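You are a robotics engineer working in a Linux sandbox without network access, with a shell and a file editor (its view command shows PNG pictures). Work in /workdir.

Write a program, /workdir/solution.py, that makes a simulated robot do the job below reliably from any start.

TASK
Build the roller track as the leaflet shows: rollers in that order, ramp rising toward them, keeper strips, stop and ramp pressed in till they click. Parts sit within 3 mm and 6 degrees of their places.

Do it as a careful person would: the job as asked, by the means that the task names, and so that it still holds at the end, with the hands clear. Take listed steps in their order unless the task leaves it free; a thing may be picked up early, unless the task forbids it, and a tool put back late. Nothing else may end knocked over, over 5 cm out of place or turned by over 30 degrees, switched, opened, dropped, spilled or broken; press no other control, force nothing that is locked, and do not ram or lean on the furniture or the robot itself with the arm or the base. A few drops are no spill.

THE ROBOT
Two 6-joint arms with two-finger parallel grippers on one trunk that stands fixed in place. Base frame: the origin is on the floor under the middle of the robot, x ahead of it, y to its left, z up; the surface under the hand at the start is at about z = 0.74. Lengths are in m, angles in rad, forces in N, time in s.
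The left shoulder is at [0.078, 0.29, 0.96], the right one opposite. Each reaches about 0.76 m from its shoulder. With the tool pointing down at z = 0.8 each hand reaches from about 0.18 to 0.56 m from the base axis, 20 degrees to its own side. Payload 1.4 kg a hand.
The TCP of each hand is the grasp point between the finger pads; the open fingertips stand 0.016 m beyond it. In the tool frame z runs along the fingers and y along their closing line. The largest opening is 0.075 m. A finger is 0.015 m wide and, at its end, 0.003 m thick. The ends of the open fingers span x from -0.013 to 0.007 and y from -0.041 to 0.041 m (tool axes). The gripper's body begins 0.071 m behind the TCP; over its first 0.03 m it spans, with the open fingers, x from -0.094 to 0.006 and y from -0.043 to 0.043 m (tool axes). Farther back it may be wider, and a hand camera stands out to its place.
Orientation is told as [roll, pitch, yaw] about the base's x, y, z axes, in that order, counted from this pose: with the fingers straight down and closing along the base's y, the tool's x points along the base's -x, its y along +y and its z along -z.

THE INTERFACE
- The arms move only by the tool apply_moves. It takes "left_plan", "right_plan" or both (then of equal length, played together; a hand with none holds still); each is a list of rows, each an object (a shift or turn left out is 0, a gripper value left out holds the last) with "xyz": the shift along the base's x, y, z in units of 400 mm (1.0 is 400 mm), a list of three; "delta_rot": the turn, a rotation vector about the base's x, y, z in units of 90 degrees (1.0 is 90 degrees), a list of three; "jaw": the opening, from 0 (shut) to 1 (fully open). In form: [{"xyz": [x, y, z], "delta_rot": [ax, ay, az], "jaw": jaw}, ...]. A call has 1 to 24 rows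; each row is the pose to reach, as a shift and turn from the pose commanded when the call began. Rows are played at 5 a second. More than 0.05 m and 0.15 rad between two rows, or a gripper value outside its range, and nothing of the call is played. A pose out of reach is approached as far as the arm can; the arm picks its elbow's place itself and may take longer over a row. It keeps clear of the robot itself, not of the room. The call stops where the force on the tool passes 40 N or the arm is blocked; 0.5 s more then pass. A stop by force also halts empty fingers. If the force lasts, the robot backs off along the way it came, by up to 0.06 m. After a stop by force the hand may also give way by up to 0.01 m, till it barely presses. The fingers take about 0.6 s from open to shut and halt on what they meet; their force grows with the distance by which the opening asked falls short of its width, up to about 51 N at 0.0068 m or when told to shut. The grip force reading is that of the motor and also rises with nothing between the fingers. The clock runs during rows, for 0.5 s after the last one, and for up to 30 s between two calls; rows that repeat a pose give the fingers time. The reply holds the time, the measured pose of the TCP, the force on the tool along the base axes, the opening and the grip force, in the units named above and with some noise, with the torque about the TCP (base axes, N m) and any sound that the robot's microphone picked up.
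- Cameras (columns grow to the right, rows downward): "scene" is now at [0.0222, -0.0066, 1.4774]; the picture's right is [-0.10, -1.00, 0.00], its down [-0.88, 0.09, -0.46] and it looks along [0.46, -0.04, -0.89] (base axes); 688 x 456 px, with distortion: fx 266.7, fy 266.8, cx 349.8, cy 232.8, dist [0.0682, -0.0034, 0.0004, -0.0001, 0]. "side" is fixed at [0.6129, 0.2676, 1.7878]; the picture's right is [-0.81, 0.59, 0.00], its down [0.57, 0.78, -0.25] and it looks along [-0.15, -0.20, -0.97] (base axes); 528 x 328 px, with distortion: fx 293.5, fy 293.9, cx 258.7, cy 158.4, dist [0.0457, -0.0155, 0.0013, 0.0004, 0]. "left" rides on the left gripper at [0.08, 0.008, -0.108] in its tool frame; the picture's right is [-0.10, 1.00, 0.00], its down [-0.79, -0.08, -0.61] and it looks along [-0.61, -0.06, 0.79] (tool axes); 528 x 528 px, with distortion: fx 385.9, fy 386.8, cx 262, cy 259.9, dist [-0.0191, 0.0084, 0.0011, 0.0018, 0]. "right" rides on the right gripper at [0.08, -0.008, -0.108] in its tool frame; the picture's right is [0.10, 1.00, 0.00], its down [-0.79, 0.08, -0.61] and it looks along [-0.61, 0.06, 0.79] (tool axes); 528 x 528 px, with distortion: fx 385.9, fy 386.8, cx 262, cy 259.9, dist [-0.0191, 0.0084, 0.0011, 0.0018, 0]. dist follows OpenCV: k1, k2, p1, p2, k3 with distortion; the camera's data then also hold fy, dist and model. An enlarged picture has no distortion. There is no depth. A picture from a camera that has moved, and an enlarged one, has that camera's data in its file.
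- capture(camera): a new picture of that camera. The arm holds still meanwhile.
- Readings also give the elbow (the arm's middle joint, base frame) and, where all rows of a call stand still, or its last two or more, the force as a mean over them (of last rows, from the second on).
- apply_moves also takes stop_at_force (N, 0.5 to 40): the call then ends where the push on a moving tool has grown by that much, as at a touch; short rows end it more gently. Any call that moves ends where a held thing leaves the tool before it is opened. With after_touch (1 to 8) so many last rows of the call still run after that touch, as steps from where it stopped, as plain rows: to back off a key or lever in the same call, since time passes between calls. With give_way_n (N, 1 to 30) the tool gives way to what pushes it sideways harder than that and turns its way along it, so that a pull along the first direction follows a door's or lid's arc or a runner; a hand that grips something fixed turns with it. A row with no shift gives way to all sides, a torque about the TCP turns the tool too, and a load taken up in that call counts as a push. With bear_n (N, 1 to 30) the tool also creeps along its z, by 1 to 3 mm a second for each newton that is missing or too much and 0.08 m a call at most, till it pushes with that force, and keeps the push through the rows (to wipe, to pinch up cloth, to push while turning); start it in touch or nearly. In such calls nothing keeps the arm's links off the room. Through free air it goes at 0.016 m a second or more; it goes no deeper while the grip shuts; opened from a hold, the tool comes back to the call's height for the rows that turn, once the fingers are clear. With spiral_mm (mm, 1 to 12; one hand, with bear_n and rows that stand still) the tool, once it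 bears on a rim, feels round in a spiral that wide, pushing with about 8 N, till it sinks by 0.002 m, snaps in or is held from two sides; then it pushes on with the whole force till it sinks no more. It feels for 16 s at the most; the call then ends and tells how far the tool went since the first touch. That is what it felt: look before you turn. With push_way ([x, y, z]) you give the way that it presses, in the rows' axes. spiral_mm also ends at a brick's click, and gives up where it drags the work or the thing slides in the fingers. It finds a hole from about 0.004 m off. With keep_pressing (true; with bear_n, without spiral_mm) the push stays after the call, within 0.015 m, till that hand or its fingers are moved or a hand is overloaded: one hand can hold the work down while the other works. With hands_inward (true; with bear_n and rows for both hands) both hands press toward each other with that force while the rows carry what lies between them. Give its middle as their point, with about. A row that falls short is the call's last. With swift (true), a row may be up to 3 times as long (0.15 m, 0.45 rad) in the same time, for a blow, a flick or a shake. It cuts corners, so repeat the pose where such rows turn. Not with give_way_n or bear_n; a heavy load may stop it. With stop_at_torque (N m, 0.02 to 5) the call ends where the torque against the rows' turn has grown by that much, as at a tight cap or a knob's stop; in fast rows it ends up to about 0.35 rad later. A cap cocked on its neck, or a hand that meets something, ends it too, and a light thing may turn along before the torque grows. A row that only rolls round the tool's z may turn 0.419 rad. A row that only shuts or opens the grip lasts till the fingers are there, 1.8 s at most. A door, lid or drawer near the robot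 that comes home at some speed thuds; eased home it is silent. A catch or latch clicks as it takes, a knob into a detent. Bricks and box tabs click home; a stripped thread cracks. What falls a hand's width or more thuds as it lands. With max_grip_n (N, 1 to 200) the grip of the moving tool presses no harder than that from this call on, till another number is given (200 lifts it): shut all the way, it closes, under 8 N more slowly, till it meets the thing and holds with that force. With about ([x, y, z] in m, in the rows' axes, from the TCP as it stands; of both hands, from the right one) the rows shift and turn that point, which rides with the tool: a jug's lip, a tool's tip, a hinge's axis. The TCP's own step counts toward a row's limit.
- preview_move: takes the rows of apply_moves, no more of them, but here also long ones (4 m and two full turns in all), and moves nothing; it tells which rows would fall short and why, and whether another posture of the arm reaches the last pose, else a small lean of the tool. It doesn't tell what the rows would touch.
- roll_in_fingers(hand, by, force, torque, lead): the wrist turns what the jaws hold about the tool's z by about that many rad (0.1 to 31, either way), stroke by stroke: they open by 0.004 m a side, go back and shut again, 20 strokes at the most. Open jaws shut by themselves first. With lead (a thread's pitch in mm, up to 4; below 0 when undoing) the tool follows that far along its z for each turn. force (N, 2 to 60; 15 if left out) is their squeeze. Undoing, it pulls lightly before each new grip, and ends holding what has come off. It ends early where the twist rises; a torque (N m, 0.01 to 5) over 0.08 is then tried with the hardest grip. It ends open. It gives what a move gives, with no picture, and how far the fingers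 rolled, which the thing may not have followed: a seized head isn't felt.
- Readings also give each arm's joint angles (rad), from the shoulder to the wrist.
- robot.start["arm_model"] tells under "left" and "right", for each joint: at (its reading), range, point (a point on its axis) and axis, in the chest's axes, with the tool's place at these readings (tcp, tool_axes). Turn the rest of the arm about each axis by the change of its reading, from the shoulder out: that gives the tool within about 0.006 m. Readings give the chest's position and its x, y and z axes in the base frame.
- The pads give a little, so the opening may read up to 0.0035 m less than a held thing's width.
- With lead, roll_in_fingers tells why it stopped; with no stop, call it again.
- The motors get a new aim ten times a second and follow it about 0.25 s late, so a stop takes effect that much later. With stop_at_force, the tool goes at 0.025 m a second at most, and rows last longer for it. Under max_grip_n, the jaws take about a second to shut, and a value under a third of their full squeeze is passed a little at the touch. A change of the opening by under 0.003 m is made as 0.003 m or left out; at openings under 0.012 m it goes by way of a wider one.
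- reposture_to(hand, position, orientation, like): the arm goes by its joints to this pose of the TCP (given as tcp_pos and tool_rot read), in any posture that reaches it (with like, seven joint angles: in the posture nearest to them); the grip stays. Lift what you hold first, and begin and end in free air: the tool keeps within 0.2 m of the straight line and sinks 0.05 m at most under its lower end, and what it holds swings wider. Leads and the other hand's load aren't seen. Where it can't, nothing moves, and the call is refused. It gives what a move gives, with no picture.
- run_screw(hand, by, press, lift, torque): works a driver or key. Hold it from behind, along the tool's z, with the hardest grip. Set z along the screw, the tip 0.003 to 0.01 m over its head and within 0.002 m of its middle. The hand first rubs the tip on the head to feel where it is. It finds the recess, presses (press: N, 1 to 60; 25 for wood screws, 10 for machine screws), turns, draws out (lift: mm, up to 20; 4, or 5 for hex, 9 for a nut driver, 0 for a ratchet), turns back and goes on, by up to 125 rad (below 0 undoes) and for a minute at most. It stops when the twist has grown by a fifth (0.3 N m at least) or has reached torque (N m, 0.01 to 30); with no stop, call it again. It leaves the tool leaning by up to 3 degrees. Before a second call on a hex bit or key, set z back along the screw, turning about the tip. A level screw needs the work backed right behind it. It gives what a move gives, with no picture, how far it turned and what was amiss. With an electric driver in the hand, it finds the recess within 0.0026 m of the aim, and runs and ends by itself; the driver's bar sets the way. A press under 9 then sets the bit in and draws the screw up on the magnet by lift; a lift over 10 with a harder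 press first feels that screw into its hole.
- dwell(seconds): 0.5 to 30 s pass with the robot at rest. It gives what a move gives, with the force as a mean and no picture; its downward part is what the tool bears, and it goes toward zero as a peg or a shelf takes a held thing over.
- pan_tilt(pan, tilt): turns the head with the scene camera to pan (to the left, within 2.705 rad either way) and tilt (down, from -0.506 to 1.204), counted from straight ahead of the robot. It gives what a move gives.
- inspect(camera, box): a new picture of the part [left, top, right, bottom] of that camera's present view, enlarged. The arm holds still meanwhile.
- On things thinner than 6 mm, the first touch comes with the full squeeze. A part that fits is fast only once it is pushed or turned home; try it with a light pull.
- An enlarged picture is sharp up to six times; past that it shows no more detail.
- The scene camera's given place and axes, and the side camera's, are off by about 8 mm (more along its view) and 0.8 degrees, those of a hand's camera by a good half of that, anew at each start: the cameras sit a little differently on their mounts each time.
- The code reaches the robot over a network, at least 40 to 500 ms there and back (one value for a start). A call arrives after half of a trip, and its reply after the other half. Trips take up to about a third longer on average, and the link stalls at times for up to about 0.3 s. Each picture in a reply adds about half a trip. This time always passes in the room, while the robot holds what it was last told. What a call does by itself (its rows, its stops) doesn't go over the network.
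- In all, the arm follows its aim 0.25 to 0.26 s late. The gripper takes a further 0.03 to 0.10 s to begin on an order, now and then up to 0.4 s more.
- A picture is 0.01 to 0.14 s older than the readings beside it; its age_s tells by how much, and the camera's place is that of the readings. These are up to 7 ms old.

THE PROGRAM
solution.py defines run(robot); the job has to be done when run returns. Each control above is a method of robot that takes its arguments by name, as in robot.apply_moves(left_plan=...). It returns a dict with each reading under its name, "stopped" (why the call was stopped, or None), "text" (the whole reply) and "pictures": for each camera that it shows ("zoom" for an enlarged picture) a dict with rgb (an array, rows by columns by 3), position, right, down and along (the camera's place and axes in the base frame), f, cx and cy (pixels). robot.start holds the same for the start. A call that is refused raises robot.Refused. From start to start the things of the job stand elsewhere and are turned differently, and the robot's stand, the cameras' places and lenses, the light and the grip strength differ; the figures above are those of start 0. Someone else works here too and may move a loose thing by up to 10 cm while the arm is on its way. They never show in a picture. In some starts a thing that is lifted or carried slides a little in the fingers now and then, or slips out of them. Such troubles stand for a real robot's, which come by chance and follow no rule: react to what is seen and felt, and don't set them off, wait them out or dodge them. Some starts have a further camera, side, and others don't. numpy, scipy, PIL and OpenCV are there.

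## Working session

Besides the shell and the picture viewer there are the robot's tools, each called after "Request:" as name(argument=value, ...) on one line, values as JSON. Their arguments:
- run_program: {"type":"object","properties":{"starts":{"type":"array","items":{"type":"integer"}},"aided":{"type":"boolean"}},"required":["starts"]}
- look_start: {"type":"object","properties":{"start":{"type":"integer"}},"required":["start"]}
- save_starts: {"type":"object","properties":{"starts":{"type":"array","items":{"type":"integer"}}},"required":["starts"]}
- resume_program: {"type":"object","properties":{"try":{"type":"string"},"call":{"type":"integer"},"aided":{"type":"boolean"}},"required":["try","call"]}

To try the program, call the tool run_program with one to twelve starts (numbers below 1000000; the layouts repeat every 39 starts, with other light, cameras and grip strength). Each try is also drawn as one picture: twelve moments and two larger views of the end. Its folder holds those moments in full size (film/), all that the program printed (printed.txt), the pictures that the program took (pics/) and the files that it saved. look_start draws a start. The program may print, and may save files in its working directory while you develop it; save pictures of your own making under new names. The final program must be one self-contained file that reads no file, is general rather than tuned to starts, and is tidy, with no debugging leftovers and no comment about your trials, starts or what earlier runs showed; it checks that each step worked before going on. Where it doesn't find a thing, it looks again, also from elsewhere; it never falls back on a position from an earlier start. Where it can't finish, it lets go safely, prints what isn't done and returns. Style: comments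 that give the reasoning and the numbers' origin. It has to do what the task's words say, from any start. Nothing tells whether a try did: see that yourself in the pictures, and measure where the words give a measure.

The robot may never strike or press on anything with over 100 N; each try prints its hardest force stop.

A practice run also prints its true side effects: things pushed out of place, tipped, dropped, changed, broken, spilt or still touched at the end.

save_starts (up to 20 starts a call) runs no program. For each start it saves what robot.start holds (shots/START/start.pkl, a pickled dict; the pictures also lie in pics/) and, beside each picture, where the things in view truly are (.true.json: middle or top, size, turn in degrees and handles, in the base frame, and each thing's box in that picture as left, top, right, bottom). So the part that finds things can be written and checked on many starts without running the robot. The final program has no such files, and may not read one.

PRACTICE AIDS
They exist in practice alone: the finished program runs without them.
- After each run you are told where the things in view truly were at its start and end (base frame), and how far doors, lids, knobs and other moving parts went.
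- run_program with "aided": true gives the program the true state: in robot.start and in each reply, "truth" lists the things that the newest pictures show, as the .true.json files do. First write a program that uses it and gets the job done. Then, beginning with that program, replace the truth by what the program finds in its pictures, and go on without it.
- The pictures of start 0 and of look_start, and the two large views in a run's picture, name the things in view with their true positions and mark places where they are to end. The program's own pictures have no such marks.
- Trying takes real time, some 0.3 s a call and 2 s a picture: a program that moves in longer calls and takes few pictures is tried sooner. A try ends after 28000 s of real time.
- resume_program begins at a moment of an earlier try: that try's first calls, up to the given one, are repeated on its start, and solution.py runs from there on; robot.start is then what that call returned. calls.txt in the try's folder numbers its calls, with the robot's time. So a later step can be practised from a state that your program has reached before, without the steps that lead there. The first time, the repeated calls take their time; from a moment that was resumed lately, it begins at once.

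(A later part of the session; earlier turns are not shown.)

Request:
run_program(starts=[117,119,120,121,122,123,125,127,128,130], aided=true)

```text
start 117: the program ran to its end; ended at 1387 s after 769 calls; force stops 0; side effects: none; picture: runs/050_start117/film.png
truly, at the start (base frame, m): track channel middle [0.367, 0.03, 0.756], turned -92.0 degrees; plain roller middle [0.306, 0.335, 0.763], turned 0.0 degrees; brake roller middle [0.372, -0.335, 0.763], turned 0.0 degrees; plain roller middle [0.437, 0.335, 0.763], turned 0.0 degrees; plain roller middle [0.504, 0.335, 0.763], turned 0.0 degrees; brake roller middle [0.503, -0.335, 0.763], turned 0.0 degrees; plain roller middle [0.437, -0.335, 0.763], turned 0.0 degrees; plain roller middle [0.305, -0.335, 0.763], turned 0.0 degrees; entry roller middle [0.371, 0.335, 0.763], turned 0.0 degrees; keeper strip middle [0.635, 0.174, 0.745], turned 91.0 degrees; keeper strip middle [0.486, 0.136, 0.763], turned 73.0 degrees; keeper strip middle [0.49, -0.135, 0.763], turned -90.0 degrees; keeper strip middle [0.603, -0.068, 0.745], turned 101.0 degrees; carton stop middle [0.251, -0.124, 0.751], turned -154.0 degrees; entry ramp middle [0.257, 0.185, 0.755], turned -75.0 degrees
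truly, at the end (base frame, m): track channel middle [0.367, 0.03, 0.756], turned -92.0 degrees; plain roller middle [0.373, 0.212, 0.765], turned -92.0 degrees; brake roller middle [0.372, 0.16, 0.765], turned 88.0 degrees; plain roller middle [0.368, 0.056, 0.765], turned -92.0 degrees; plain roller middle [0.37, 0.108, 0.765], turned -92.0 degrees; brake roller middle [0.366, 0.004, 0.765], turned 87.0 degrees; plain roller middle [0.362, -0.1, 0.765], turned 87.0 degrees; plain roller middle [0.365, -0.047, 0.765], turned 88.0 degrees; entry roller middle [0.36, -0.152, 0.765], turned -92.0 degrees; keeper strip middle [0.336, -0.073, 0.762], turned 88.0 degrees; keeper strip middle [0.399, 0.133, 0.762], turned 88.0 degrees; keeper strip middle [0.392, -0.075, 0.762], turned -92.0 degrees; keeper strip middle [0.343, 0.135, 0.762], turned 88.0 degrees; carton stop middle [0.375, 0.255, 0.778], turned 88.0 degrees; entry ramp middle [0.359, -0.192, 0.764], turned -92.0 degrees
The roller track is built.
troubles 1 real 1414 cpu 177

start 119: the program ran to its end; ended at 1528 s after 768 calls; force stops 0; side effects: none; picture: runs/050_start119/film.png
truly, at the start (base frame, m): track channel middle [0.454, -0.091, 0.756], turned -84.0 degrees; plain roller middle [0.356, 0.285, 0.763], turned 0.0 degrees; brake roller middle [0.422, -0.385, 0.763], turned 0.0 degrees; plain roller middle [0.487, 0.285, 0.763], turned 0.0 degrees; plain roller middle [0.554, 0.285, 0.763], turned 0.0 degrees; brake roller middle [0.553, -0.385, 0.763], turned 0.0 degrees; plain roller middle [0.487, -0.385, 0.763], turned 0.0 degrees; plain roller middle [0.355, -0.385, 0.763], turned 0.0 degrees; entry roller middle [0.421, 0.285, 0.763], turned 0.0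 degrees; keeper strip middle [0.541, 0.085, 0.763], turned -90.0 degrees; keeper strip middle [0.308, 0.144, 0.745], turned 69.0 degrees; keeper strip middle [0.658, -0.252, 0.745], turned 93.0 degrees; keeper strip middle [0.588, -0.185, 0.763], turned -90.0 degrees; carton stop middle [0.263, -0.352, 0.751], turned -8.0 degrees; entry ramp middle [0.303, -0.123, 0.755], turned -114.0 degrees; leaflet middle [0.745, 0.195, 0.873], turned -98.0 degrees
truly, at the end (base frame, m): track channel middle [0.453, -0.091, 0.756], turned -84.0 degrees; plain roller middle [0.434, 0.089, 0.765], turned -84.0 degrees; brake roller middle [0.456, -0.117, 0.765], turned 96.0 degrees; plain roller middle [0.45, -0.066, 0.765], turned -84.0 degrees; plain roller middle [0.445, -0.014, 0.765], turned -83.0 degrees; brake roller middle [0.439, 0.038, 0.765], turned 95.0 degrees; plain roller middle [0.461, -0.169, 0.765], turned -84.0 degrees; plain roller middle [0.467, -0.221, 0.765], turned -84.0 degrees; entry roller middle [0.472, -0.273, 0.765], turned -84.0 degrees; keeper strip middle [0.414, 0.009, 0.762], turned -84.0 degrees; keeper strip middle [0.436, -0.198, 0.762], turned -84.0 degrees; keeper strip middle [0.47, 0.015, 0.762], turned 96.0 degrees; keeper strip middle [0.492, -0.192, 0.762], turned -84.0 degrees; carton stop middle [0.43, 0.132, 0.778], turned -84.0 degrees; entry ramp middle [0.476, -0.312, 0.764], turned -84.0 degrees
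The roller track is built.
troubles 0 real 1383 cpu 183

start 120: the program ran to its end; ended at 1488 s after 759 calls; force stops 0; side effects: none; picture: runs/050_start120/film.png
truly, at the start (base frame, m): track channel middle [0.456, 0.031, 0.756], turned -95.0 degrees; plain roller middle [0.356, 0.385, 0.763], turned 0.0 degrees; brake roller middle [0.422, -0.285, 0.763], turned 0.0 degrees; plain roller middle [0.487, 0.385, 0.763], turned 0.0 degrees; plain roller middle [0.554, 0.385, 0.763], turned 0.0 degrees; brake roller middle [0.553, -0.285, 0.763], turned 0.0 degrees; plain roller middle [0.487, -0.285, 0.763], turned 0.0 degrees; plain roller middle [0.355, -0.285, 0.763], turned 0.0 degrees; entry roller middle [0.421, 0.385, 0.763], turned 0.0 degrees; keeper strip middle [0.289, 0.083, 0.745], turned -174.0 degrees; keeper strip middle [0.62, 0.368, 0.745], turned 106.0 degrees; keeper strip middle [0.54, -0.085, 0.763], turned -90.0 degrees; keeper strip middle [0.655, -0.111, 0.745], turned -74.0 degrees; carton stop middle [0.344, 0.026, 0.751], turned -147.0 degrees; entry ramp middle [0.648, 0.13, 0.755], turned -35.0 degrees
truly, at the end (base frame, m): track channel middle [0.455, 0.031, 0.756], turned -95.0 degrees; plain roller middle [0.472, 0.212, 0.765], turned -95.0 degrees; brake roller middle [0.452, 0.005, 0.765], turned 84.0 degrees; plain roller middle [0.457, 0.056, 0.765], turned -95.0 degrees; plain roller middle [0.462, 0.108, 0.765], turned -95.0 degrees; brake roller middle [0.467, 0.16, 0.765], turned 84.0 degrees; plain roller middle [0.443, -0.099, 0.765], turned 84.0 degrees; plain roller middle [0.447, -0.046, 0.765], turned 85.0 degrees; entry roller middle [0.438, -0.15, 0.765], turned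 -96.0 degrees; keeper strip middle [0.493, 0.131, 0.762], turned 85.0 degrees; keeper strip middle [0.437, 0.137, 0.762], turned 85.0 degrees; keeper strip middle [0.418, -0.07, 0.762], turned -95.0 degrees; keeper strip middle [0.473, -0.075, 0.762], turned 85.0 degrees; carton stop middle [0.477, 0.255, 0.778], turned -95.0 degrees; entry ramp middle [0.434, -0.19, 0.764], turned -95.0 degrees
The roller track is built.
troubles 0 real 1437 cpu 180

start 121: the program ran to its end; ended at 1549 s after 791 calls; force stops 0; side effects: none; picture: runs/050_start121/film.png
truly, at the start (base frame, m): track channel middle [0.426, 0.01, 0.756], turned -94.0 degrees; plain roller middle [0.356, 0.385, 0.763], turned 0.0 degrees; brake roller middle [0.422, -0.285, 0.763], turned 0.0 degrees; plain roller middle [0.487, 0.385, 0.763], turned 0.0 degrees; plain roller middle [0.554, 0.385, 0.763], turned 0.0 degrees; brake roller middle [0.553, -0.285, 0.763], turned 0.0 degrees; plain roller middle [0.487, -0.285, 0.763], turned 0.0 degrees; plain roller middle [0.355, -0.285, 0.763], turned 0.0 degrees; entry roller middle [0.421, 0.385, 0.763], turned 0.0 degrees; keeper strip middle [0.301, 0.18, 0.745], turned 104.0 degrees; keeper strip middle [0.666, 0.117, 0.745], turned 105.0 degrees; keeper strip middle [0.54, -0.085, 0.763], turned -90.0 degrees; keeper strip middle [0.577, -0.126, 0.763], turned -96.0 degrees; carton stop middle [0.294, -0.056, 0.751], turned -32.0 degrees; entry ramp middle [0.296, 0.022, 0.755], turned -32.0 degrees
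truly, at the end (base frame, m): track channel middle [0.425, 0.01, 0.756], turned -94.0 degrees; plain roller middle [0.439, 0.191, 0.765], turned -94.0 degrees; brake roller middle [0.423, -0.016, 0.765], turned 86.0 degrees; plain roller middle [0.431, 0.087, 0.765], turned -95.0 degrees; plain roller middle [0.427, 0.036, 0.765], turned -95.0 degrees; brake roller middle [0.435, 0.139, 0.765], turned 85.0 degrees; plain roller middle [0.415, -0.12, 0.765], turned 85.0 degrees; plain roller middle [0.419, -0.068, 0.765], turned 86.0 degrees; entry roller middle [0.411, -0.171, 0.765], turned -95.0 degrees; keeper strip middle [0.461, 0.111, 0.762], turned 86.0 degrees; keeper strip middle [0.405, 0.115, 0.762], turned 86.0 degrees; keeper strip middle [0.445, -0.096, 0.762], turned -94.0 degrees; keeper strip middle [0.389, -0.092, 0.762], turned 86.0 degrees; carton stop middle [0.442, 0.234, 0.778], turned -94.0 degrees; entry ramp middle [0.408, -0.212, 0.764], turned -94.0 degrees
The roller track is built.
troubles 0 real 1468 cpu 219

start 122: the program ran to its end; ended at 1422 s after 783 calls; force stops 0; side effects: none; picture: runs/050_start122/film.png
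truly, at the start (base frame, m): track channel middle [0.4, -0.044, 0.756], turned -97.0 degrees; plain roller middle [0.306, 0.285, 0.763], turned 0.0 degrees; brake roller middle [0.372, -0.385, 0.763], turned 0.0 degrees; plain roller middle [0.437, 0.285, 0.763], turned 0.0 degrees; plain roller middle [0.504, 0.285, 0.763], turned 0.0 degrees; brake roller middle [0.503, -0.385, 0.763], turned 0.0 degrees; plain roller middle [0.437, -0.385, 0.763], turned 0.0 degrees; plain roller middle [0.305, -0.385, 0.763], turned 0.0 degrees; entry roller middle [0.371, 0.285, 0.763], turned 0.0 degrees; keeper strip middle [0.284, -0.026, 0.745], turned -79.0 degrees; keeper strip middle [0.568, 0.13, 0.748], turned -116.0 degrees; keeper strip middle [0.49, -0.185, 0.763], turned -90.0 degrees; keeper strip middle [0.579, -0.183, 0.747], turned 85.0 degrees; carton stop middle [0.27, -0.251, 0.751], turned -63.0 degrees; entry ramp middle [0.266, 0.182, 0.755], turned 180.0 degrees; track layout card middle [0.728, -0.264, 0.873], turned -92.0 degrees
truly, at the end (base frame, m): track channel middle [0.4, -0.044, 0.756], turned -97.0 degrees; plain roller middle [0.421, 0.137, 0.765], turned -96.0 degrees; brake roller middle [0.397, -0.07, 0.765], turned 84.0 degrees; plain roller middle [0.403, -0.019, 0.765], turned -96.0 degrees; plain roller middle [0.409, 0.033, 0.765], turned -96.0 degrees; brake roller middle [0.414, 0.084, 0.765], turned 83.0 degrees; plain roller middle [0.385, -0.173, 0.765], turned 83.0 degrees; plain roller middle [0.391, -0.122, 0.765], turned 83.0 degrees; entry roller middle [0.379, -0.225, 0.765], turned -97.0 degrees; keeper strip middle [0.36, -0.144, 0.762], turned -97.0 degrees; keeper strip middle [0.44, 0.055, 0.762], turned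 83.0 degrees; keeper strip middle [0.416, -0.151, 0.762], turned -97.0 degrees; keeper strip middle [0.384, 0.062, 0.762], turned 83.0 degrees; carton stop middle [0.426, 0.179, 0.778], turned -97.0 degrees; entry ramp middle [0.375, -0.265, 0.764], turned -97.0 degrees
The roller track is built.
troubles 0 real 1414 cpu 192

start 123: the program ran to its end; ended at 1541 s after 804 calls; force stops 0; side effects: none; picture: runs/050_start123/film.png
truly, at the start (base frame, m): track channel middle [0.445, 0.05, 0.756], turned -90.0 degrees; plain roller middle [0.356, 0.385, 0.763], turned 0.0 degrees; brake roller middle [0.422, -0.285, 0.763], turned 0.0 degrees; plain roller middle [0.487, 0.385, 0.763], turned 0.0 degrees; plain roller middle [0.554, 0.385, 0.763], turned 0.0 degrees; brake roller middle [0.553, -0.285, 0.763], turned 0.0 degrees; plain roller middle [0.487, -0.285, 0.763], turned 0.0 degrees; plain roller middle [0.355, -0.285, 0.763], turned 0.0 degrees; entry roller middle [0.421, 0.385, 0.763], turned 0.0 degrees; keeper strip middle [0.541, 0.186, 0.763], turned -90.0 degrees; keeper strip middle [0.589, 0.185, 0.763], turned -90.0 degrees; keeper strip middle [0.614, 0.02, 0.745], turned 152.0 degrees; keeper strip middle [0.628, -0.242, 0.747], turned 95.0 degrees; carton stop middle [0.334, 0.043, 0.751], turned -49.0 degrees; entry ramp middle [0.673, 0.207, 0.755], turned 151.0 degrees
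truly, at the end (base frame, m): track channel middle [0.445, 0.05, 0.756], turned -90.0 degrees; plain roller middle [0.444, 0.232, 0.765], turned -90.0 degrees; brake roller middle [0.444, 0.023, 0.765], turned 90.0 degrees; plain roller middle [0.444, 0.076, 0.765], turned -90.0 degrees; plain roller middle [0.445, 0.127, 0.765], turned -90.0 degrees; brake roller middle [0.444, 0.18, 0.765], turned 90.0 degrees; plain roller middle [0.445, -0.08, 0.765], turned 90.0 degrees; plain roller middle [0.444, -0.028, 0.765], turned 90.0 degrees; entry roller middle [0.444, -0.132, 0.765], turned -89.0 degrees; keeper strip middle [0.473, 0.154, 0.762], turned -90.0 degrees; keeper strip middle [0.417, 0.154, 0.762], turned 90.0 degrees; keeper strip middle [0.473, -0.054, 0.762], turned 90.0 degrees; keeper strip middle [0.417, -0.054, 0.762], turned 90.0 degrees; carton stop middle [0.445, 0.275, 0.778], turned -90.0 degrees; entry ramp middle [0.445, -0.172, 0.764], turned -90.0 degrees
The roller track is built.
troubles 0 real 1484 cpu 227

start 125: the program ran to its end; ended at 1319 s after 738 calls; force stops 0; side effects: none; picture: runs/050_start125/film.png
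truly, at the start (base frame, m): track channel middle [0.345, 0.05, 0.756], turned -90.0 degrees; plain roller middle [0.256, 0.385, 0.763], turned 0.0 degrees; brake roller middle [0.322, -0.285, 0.763], turned 0.0 degrees; plain roller middle [0.387, 0.385, 0.763], turned 0.0 degrees; plain roller middle [0.454, 0.385, 0.763], turned 0.0 degrees; brake roller middle [0.453, -0.285, 0.763], turned 0.0 degrees; plain roller middle [0.387, -0.285, 0.763], turned 0.0 degrees; plain roller middle [0.255, -0.285, 0.763], turned 0.0 degrees; entry roller middle [0.321, 0.385, 0.763], turned 0.0 degrees; keeper strip middle [0.428, 0.221, 0.763], turned 107.0 degrees; keeper strip middle [0.489, 0.185, 0.763], turned -90.0 degrees; keeper strip middle [0.208, -0.263, 0.747], turned -93.0 degrees; keeper strip middle [0.565, 0.168, 0.745], turned -93.0 degrees; carton stop middle [0.241, -0.066, 0.751], turned 119.0 degrees; entry ramp middle [0.23, 0.184, 0.755], turned -61.0 degrees; leaflet middle [0.724, 0.284, 0.873], turned -93.0 degrees
truly, at the end (base frame, m): track channel middle [0.344, 0.05, 0.756], turned -90.0 degrees; plain roller middle [0.345, 0.232, 0.765], turned -90.0 degrees; brake roller middle [0.344, 0.18, 0.765], turned 89.0 degrees; plain roller middle [0.344, 0.128, 0.765], turned -90.0 degrees; plain roller middle [0.344, 0.075, 0.765], turned -90.0 degrees; brake roller middle [0.344, 0.024, 0.765], turned 90.0 degrees; plain roller middle [0.344, -0.028, 0.765], turned 90.0 degrees; plain roller middle [0.344, -0.081, 0.765], turned 90.0 degrees; entry roller middle [0.344, -0.132, 0.765], turned -90.0 degrees; keeper strip middle [0.372, 0.154, 0.762], turned 90.0 degrees; keeper strip middle [0.316, -0.054, 0.762], turned -90.0 degrees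; keeper strip middle [0.316, 0.154, 0.762], turned -90.0 degrees; keeper strip middle [0.372, -0.054, 0.762], turned 90.0 degrees; carton stop middle [0.345, 0.275, 0.778], turned -90.0 degrees; entry ramp middle [0.344, -0.172, 0.764], turned -90.0 degrees
The roller track is built.
troubles 1 real 1272 cpu 180

start 127: the program ran to its end; ended at 1348 s after 754 calls; force stops 0; side effects: none; picture: runs/050_start127/film.png
truly, at the start (base frame, m): track channel middle [0.472, 0.02, 0.756], turned -87.0 degrees; plain roller middle [0.356, 0.335, 0.763], turned 0.0 degrees; brake roller middle [0.422, -0.335, 0.763], turned 0.0 degrees; plain roller middle [0.487, 0.335, 0.763], turned 0.0 degrees; plain roller middle [0.554, 0.335, 0.763], turned 0.0 degrees; brake roller middle [0.553, -0.335, 0.763], turned 0.0 degrees; plain roller middle [0.487, -0.335, 0.763], turned 0.0 degrees; plain roller middle [0.355, -0.335, 0.763], turned 0.0 degrees; entry roller middle [0.421, 0.335, 0.763], turned 0.0 degrees; keeper strip middle [0.541, 0.135, 0.763], turned -90.0 degrees; keeper strip middle [0.632, 0.135, 0.747], turned -101.0 degrees; keeper strip middle [0.54, -0.135, 0.763], turned -90.0 degrees; keeper strip middle [0.646, -0.178, 0.745], turned 89.0 degrees; carton stop middle [0.294, -0.179, 0.751], turned 140.0 degrees; entry ramp middle [0.36, -0.091, 0.755], turned 99.0 degrees
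truly, at the end (base frame, m): track channel middle [0.471, 0.02, 0.756], turned -87.0 degrees; plain roller middle [0.461, 0.202, 0.765], turned -87.0 degrees; brake roller middle [0.472, -0.006, 0.765], turned 93.0 degrees; plain roller middle [0.469, 0.046, 0.765], turned -87.0 degrees; plain roller middle [0.467, 0.098, 0.765], turned -87.0 degrees; brake roller middle [0.464, 0.15, 0.765], turned 93.0 degrees; plain roller middle [0.475, -0.058, 0.765], turned 93.0 degrees; plain roller middle [0.478, -0.11, 0.765], turned 93.0 degrees; entry roller middle [0.481, -0.162, 0.765], turned -87.0 degrees; keeper strip middle [0.494, 0.125, 0.762], turned -87.0 degrees; keeper strip middle [0.438, 0.122, 0.762], turned 93.0 degrees; keeper strip middle [0.449, -0.085, 0.762], turned 93.0 degrees; keeper strip middle [0.505, -0.082, 0.762], turned 93.0 degrees; carton stop middle [0.459, 0.245, 0.778], turned -87.0 degrees; entry ramp middle [0.483, -0.202, 0.764], turned -87.0 degrees
The roller track is built.
troubles 0 real 1367 cpu 173

start 128: the program ran to its end; ended at 1400 s after 769 calls; force stops 0; side effects: none; picture: runs/050_start128/film.png
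truly, at the start (base frame, m): track channel middle [0.397, -0.083, 0.756], turned -94.0 degrees; plain roller middle [0.306, 0.285, 0.763], turned 0.0 degrees; brake roller middle [0.372, -0.385, 0.763], turned 0.0 degrees; plain roller middle [0.437, 0.285, 0.763], turned 0.0 degrees; plain roller middle [0.504, 0.285, 0.763], turned 0.0 degrees; brake roller middle [0.503, -0.385, 0.763], turned 0.0 degrees; plain roller middle [0.437, -0.385, 0.763], turned 0.0 degrees; plain roller middle [0.305, -0.385, 0.763], turned 0.0 degrees; entry roller middle [0.371, 0.285, 0.763], turned 0.0 degrees; keeper strip middle [0.491, 0.085, 0.763], turned -90.0 degrees; keeper strip middle [0.621, 0.191, 0.745], turned 111.0 degrees; keeper strip middle [0.453, -0.147, 0.747], turned -95.0 degrees; keeper strip middle [0.556, -0.36, 0.747], turned 94.0 degrees; carton stop middle [0.265, -0.212, 0.751], turned -62.0 degrees; entry ramp middle [0.261, 0.022, 0.755], turned -74.0 degrees
truly, at the end (base frame, m): track channel middle [0.397, -0.083, 0.756], turned -94.0 degrees; plain roller middle [0.399, -0.057, 0.765], turned -93.0 degrees; brake roller middle [0.395, -0.109, 0.765], turned 86.0 degrees; plain roller middle [0.409, 0.098, 0.765], turned -94.0 degrees; plain roller middle [0.403, -0.006, 0.765], turned -93.0 degrees; brake roller middle [0.406, 0.047, 0.765], turned 85.0 degrees; plain roller middle [0.388, -0.213, 0.765], turned -94.0 degrees; plain roller middle [0.392, -0.161, 0.765], turned 86.0 degrees; entry roller middle [0.385, -0.265, 0.765], turned -94.0 degrees; keeper strip middle [0.432, 0.018, 0.762], turned -94.0 degrees; keeper strip middle [0.362, -0.185, 0.762], turned 86.0 degrees; keeper strip middle [0.418, -0.189, 0.762], turned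 -94.0 degrees; keeper strip middle [0.376, 0.022, 0.762], turned 86.0 degrees; carton stop middle [0.413, 0.141, 0.778], turned -94.0 degrees; entry ramp middle [0.382, -0.305, 0.764], turned -94.0 degrees
The roller track is built.
troubles 0 real 1375 cpu 186

start 130: the program ran to its end; ended at 1384 s after 731 calls; force stops 0; side effects: none; picture: runs/050_start130/film.png
truly, at the start (base frame, m): track channel middle [0.375, -0.097, 0.756], turned 88.0 degrees; plain roller middle [0.306, 0.235, 0.763], turned 0.0 degrees; brake roller middle [0.372, -0.435, 0.763], turned 0.0 degrees; plain roller middle [0.437, 0.235, 0.763], turned 0.0 degrees; plain roller middle [0.504, 0.235, 0.763], turned 0.0 degrees; brake roller middle [0.503, -0.435, 0.763], turned 0.0 degrees; plain roller middle [0.437, -0.435, 0.763], turned 0.0 degrees; plain roller middle [0.305, -0.435, 0.763], turned 0.0 degrees; entry roller middle [0.371, 0.235, 0.763], turned 0.0 degrees; keeper strip middle [0.636, 0.085, 0.745], turned -85.0 degrees; keeper strip middle [0.539, 0.035, 0.763], turned -90.0 degrees; keeper strip middle [0.49, -0.235, 0.763], turned -90.0 degrees; keeper strip middle [0.523, -0.26, 0.763], turned -90.0 degrees; carton stop middle [0.614, -0.115, 0.751], turned 172.0 degrees; entry ramp middle [0.258, 0.141, 0.755], turned -129.0 degrees
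truly, at the end (base frame, m): track channel middle [0.375, -0.097, 0.756], turned 88.0 degrees; plain roller middle [0.377, -0.02, 0.765], turned -92.0 degrees; brake roller middle [0.369, -0.227, 0.765], turned 88.0 degrees; plain roller middle [0.373, -0.123, 0.765], turned -92.0 degrees; plain roller middle [0.379, 0.032, 0.765], turned -92.0 degrees; brake roller middle [0.375, -0.071, 0.765], turned 88.0 degrees; plain roller middle [0.371, -0.175, 0.765], turned 88.0 degrees; plain roller middle [0.367, -0.279, 0.765], turned 88.0 degrees; entry roller middle [0.381, 0.085, 0.765], turned -92.0 degrees; keeper strip middle [0.399, -0.202, 0.762], turned 88.0 degrees; keeper strip middle [0.407, 0.005, 0.762], turned -92.0 degrees; keeper strip middle [0.343, -0.2, 0.762], turned -92.0 degrees; keeper strip middle [0.351, 0.008, 0.762], turned -92.0 degrees; carton stop middle [0.366, -0.322, 0.778], turned -92.0 degrees; entry ramp middle [0.383, 0.125, 0.764], turned 88.0 degrees
The roller track is built.
troubles 0 real 1358 cpu 167
```

```bash
cd /workdir; ls; wc -l src/*; cat dev/final.py; grep -E '^TROUBLE' runs/050_start*/notes.txt
```

```text
dev
pics
runs
shots
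solution.py
src
start0
   112 src/10_geom.py
    89 src/15_arm.py
   101 src/20_shape.py
   135 src/25_parts.py
   268 src/30_vision.py
   179 src/40_things.py
   323 src/45_survey.py
   106 src/50_terrain.py
   294 src/55_arm.py
    97 src/60_calibration.py
   134 src/62_grasps.py
   312 src/65_plan.py
   228 src/70_bench.py
   173 src/75_sight.py
   388 src/80_work.py
   172 src/90_job.py
  3111 total
# final.py: src without the development lines -> solution.py
import glob,re,ast,sys,builtins
out=[]
for f in sorted(glob.glob('/workdir/src/*.py')):
    for l in open(f).read().splitlines():
        if re.match(r'\s*(note\(|keep\(|LOG\[|checkpoint\()',l): continue
        out.append(l)
s='\n'.join(out).rstrip()+'\n'
s=re.sub(r'\n{4,}','\n\n\n',s)
tree=ast.parse(s)
for w in ('note(','mmdeg','describe(','truth(','checkpoint','traceback','LOG','pickle','open('):
    for i,l in enumerate(s.split('\n')):
        if w in l: print('LEFT',i+1,l)
loads=[n.id for n in ast.walk(tree) if isinstance(n,ast.Name) and isinstance(n.ctx,ast.Load)]
attrs={n.attr for n in ast.walk(tree) if isinstance(n,ast.Attribute) and isinstance(n.ctx,ast.Load)}
for n in tree.body:
    names=[n.name] if isinstance(n,(ast.FunctionDef,ast.ClassDef)) else [a.asname or a.name for a in n.names] if isinstance(n,(ast.Import,ast.ImportFrom)) else [x.id for x in ast.walk(n) if isinstance(x,ast.Name) and isinstance(x.ctx,ast.Store)] if isinstance(n,ast.Assign) else []
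    for x in names:
        if x not in loads and x!='run': print('UNUSED',x)
    if isinstance(n,ast.ClassDef):
        for m in n.body:
            if isinstance(m,ast.FunctionDef) and m.name not in attrs and not m.name.startswith('__'): print('UNUSED method',n.name,m.name)
for n in ast.walk(tree):
    if isinstance(n,ast.Attribute) and isinstance(n.ctx,ast.Store) and n.attr not in attrs: print('UNUSED attr',n.attr,n.lineno)
    if isinstance(n,ast.FunctionDef):
        L={x.id for x in ast.walk(n) if isinstance(x,ast.Name) and isinstance(x.ctx,ast.Load)}
        S={x.id for x in ast.walk(n) if isinstance(x,ast.Name) and isinstance(x.ctx,ast.Store)}|{a.arg for a in n.args.args}
        for x in S-L-{'_','self'}: print('UNUSED local',n.name,x)
print(len(s.split('\n')),'lines;',sum(len(l)>120 for l in s.split('\n')),'over 120, longest',max(map(len,s.split('\n'))))
open(sys.argv[1] if len(sys.argv)>1 else '/workdir/solution.py','w').write(s)
runs/050_start117/notes.txt:TROUBLE stopped in row 3 (left hand): the held thing left the tool; the commanded pose is now the measured one
runs/050_start125/notes.txt:TROUBLE stopped in row 6 (left hand): the held thing left the tool; the commanded pose is now the measured one
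```

```bash
cd /workdir; ls runs | tail -30; df -h . | tail -1
```

```text
042_start73
042_start74
042_start75
042_start76
043_start68
044_start68
045_start101
045_start107
045_start112
045_start113
045_start114
045_start71
045_start79
045_start85
045_start87
045_start90
046_start90
047_start90
048_start107
049_start87
050_start117
050_start119
050_start120
050_start121
050_start122
050_start123
050_start125
050_start127
050_start128
050_start130
/dev/vda        252G   19G   63G  23% /
```

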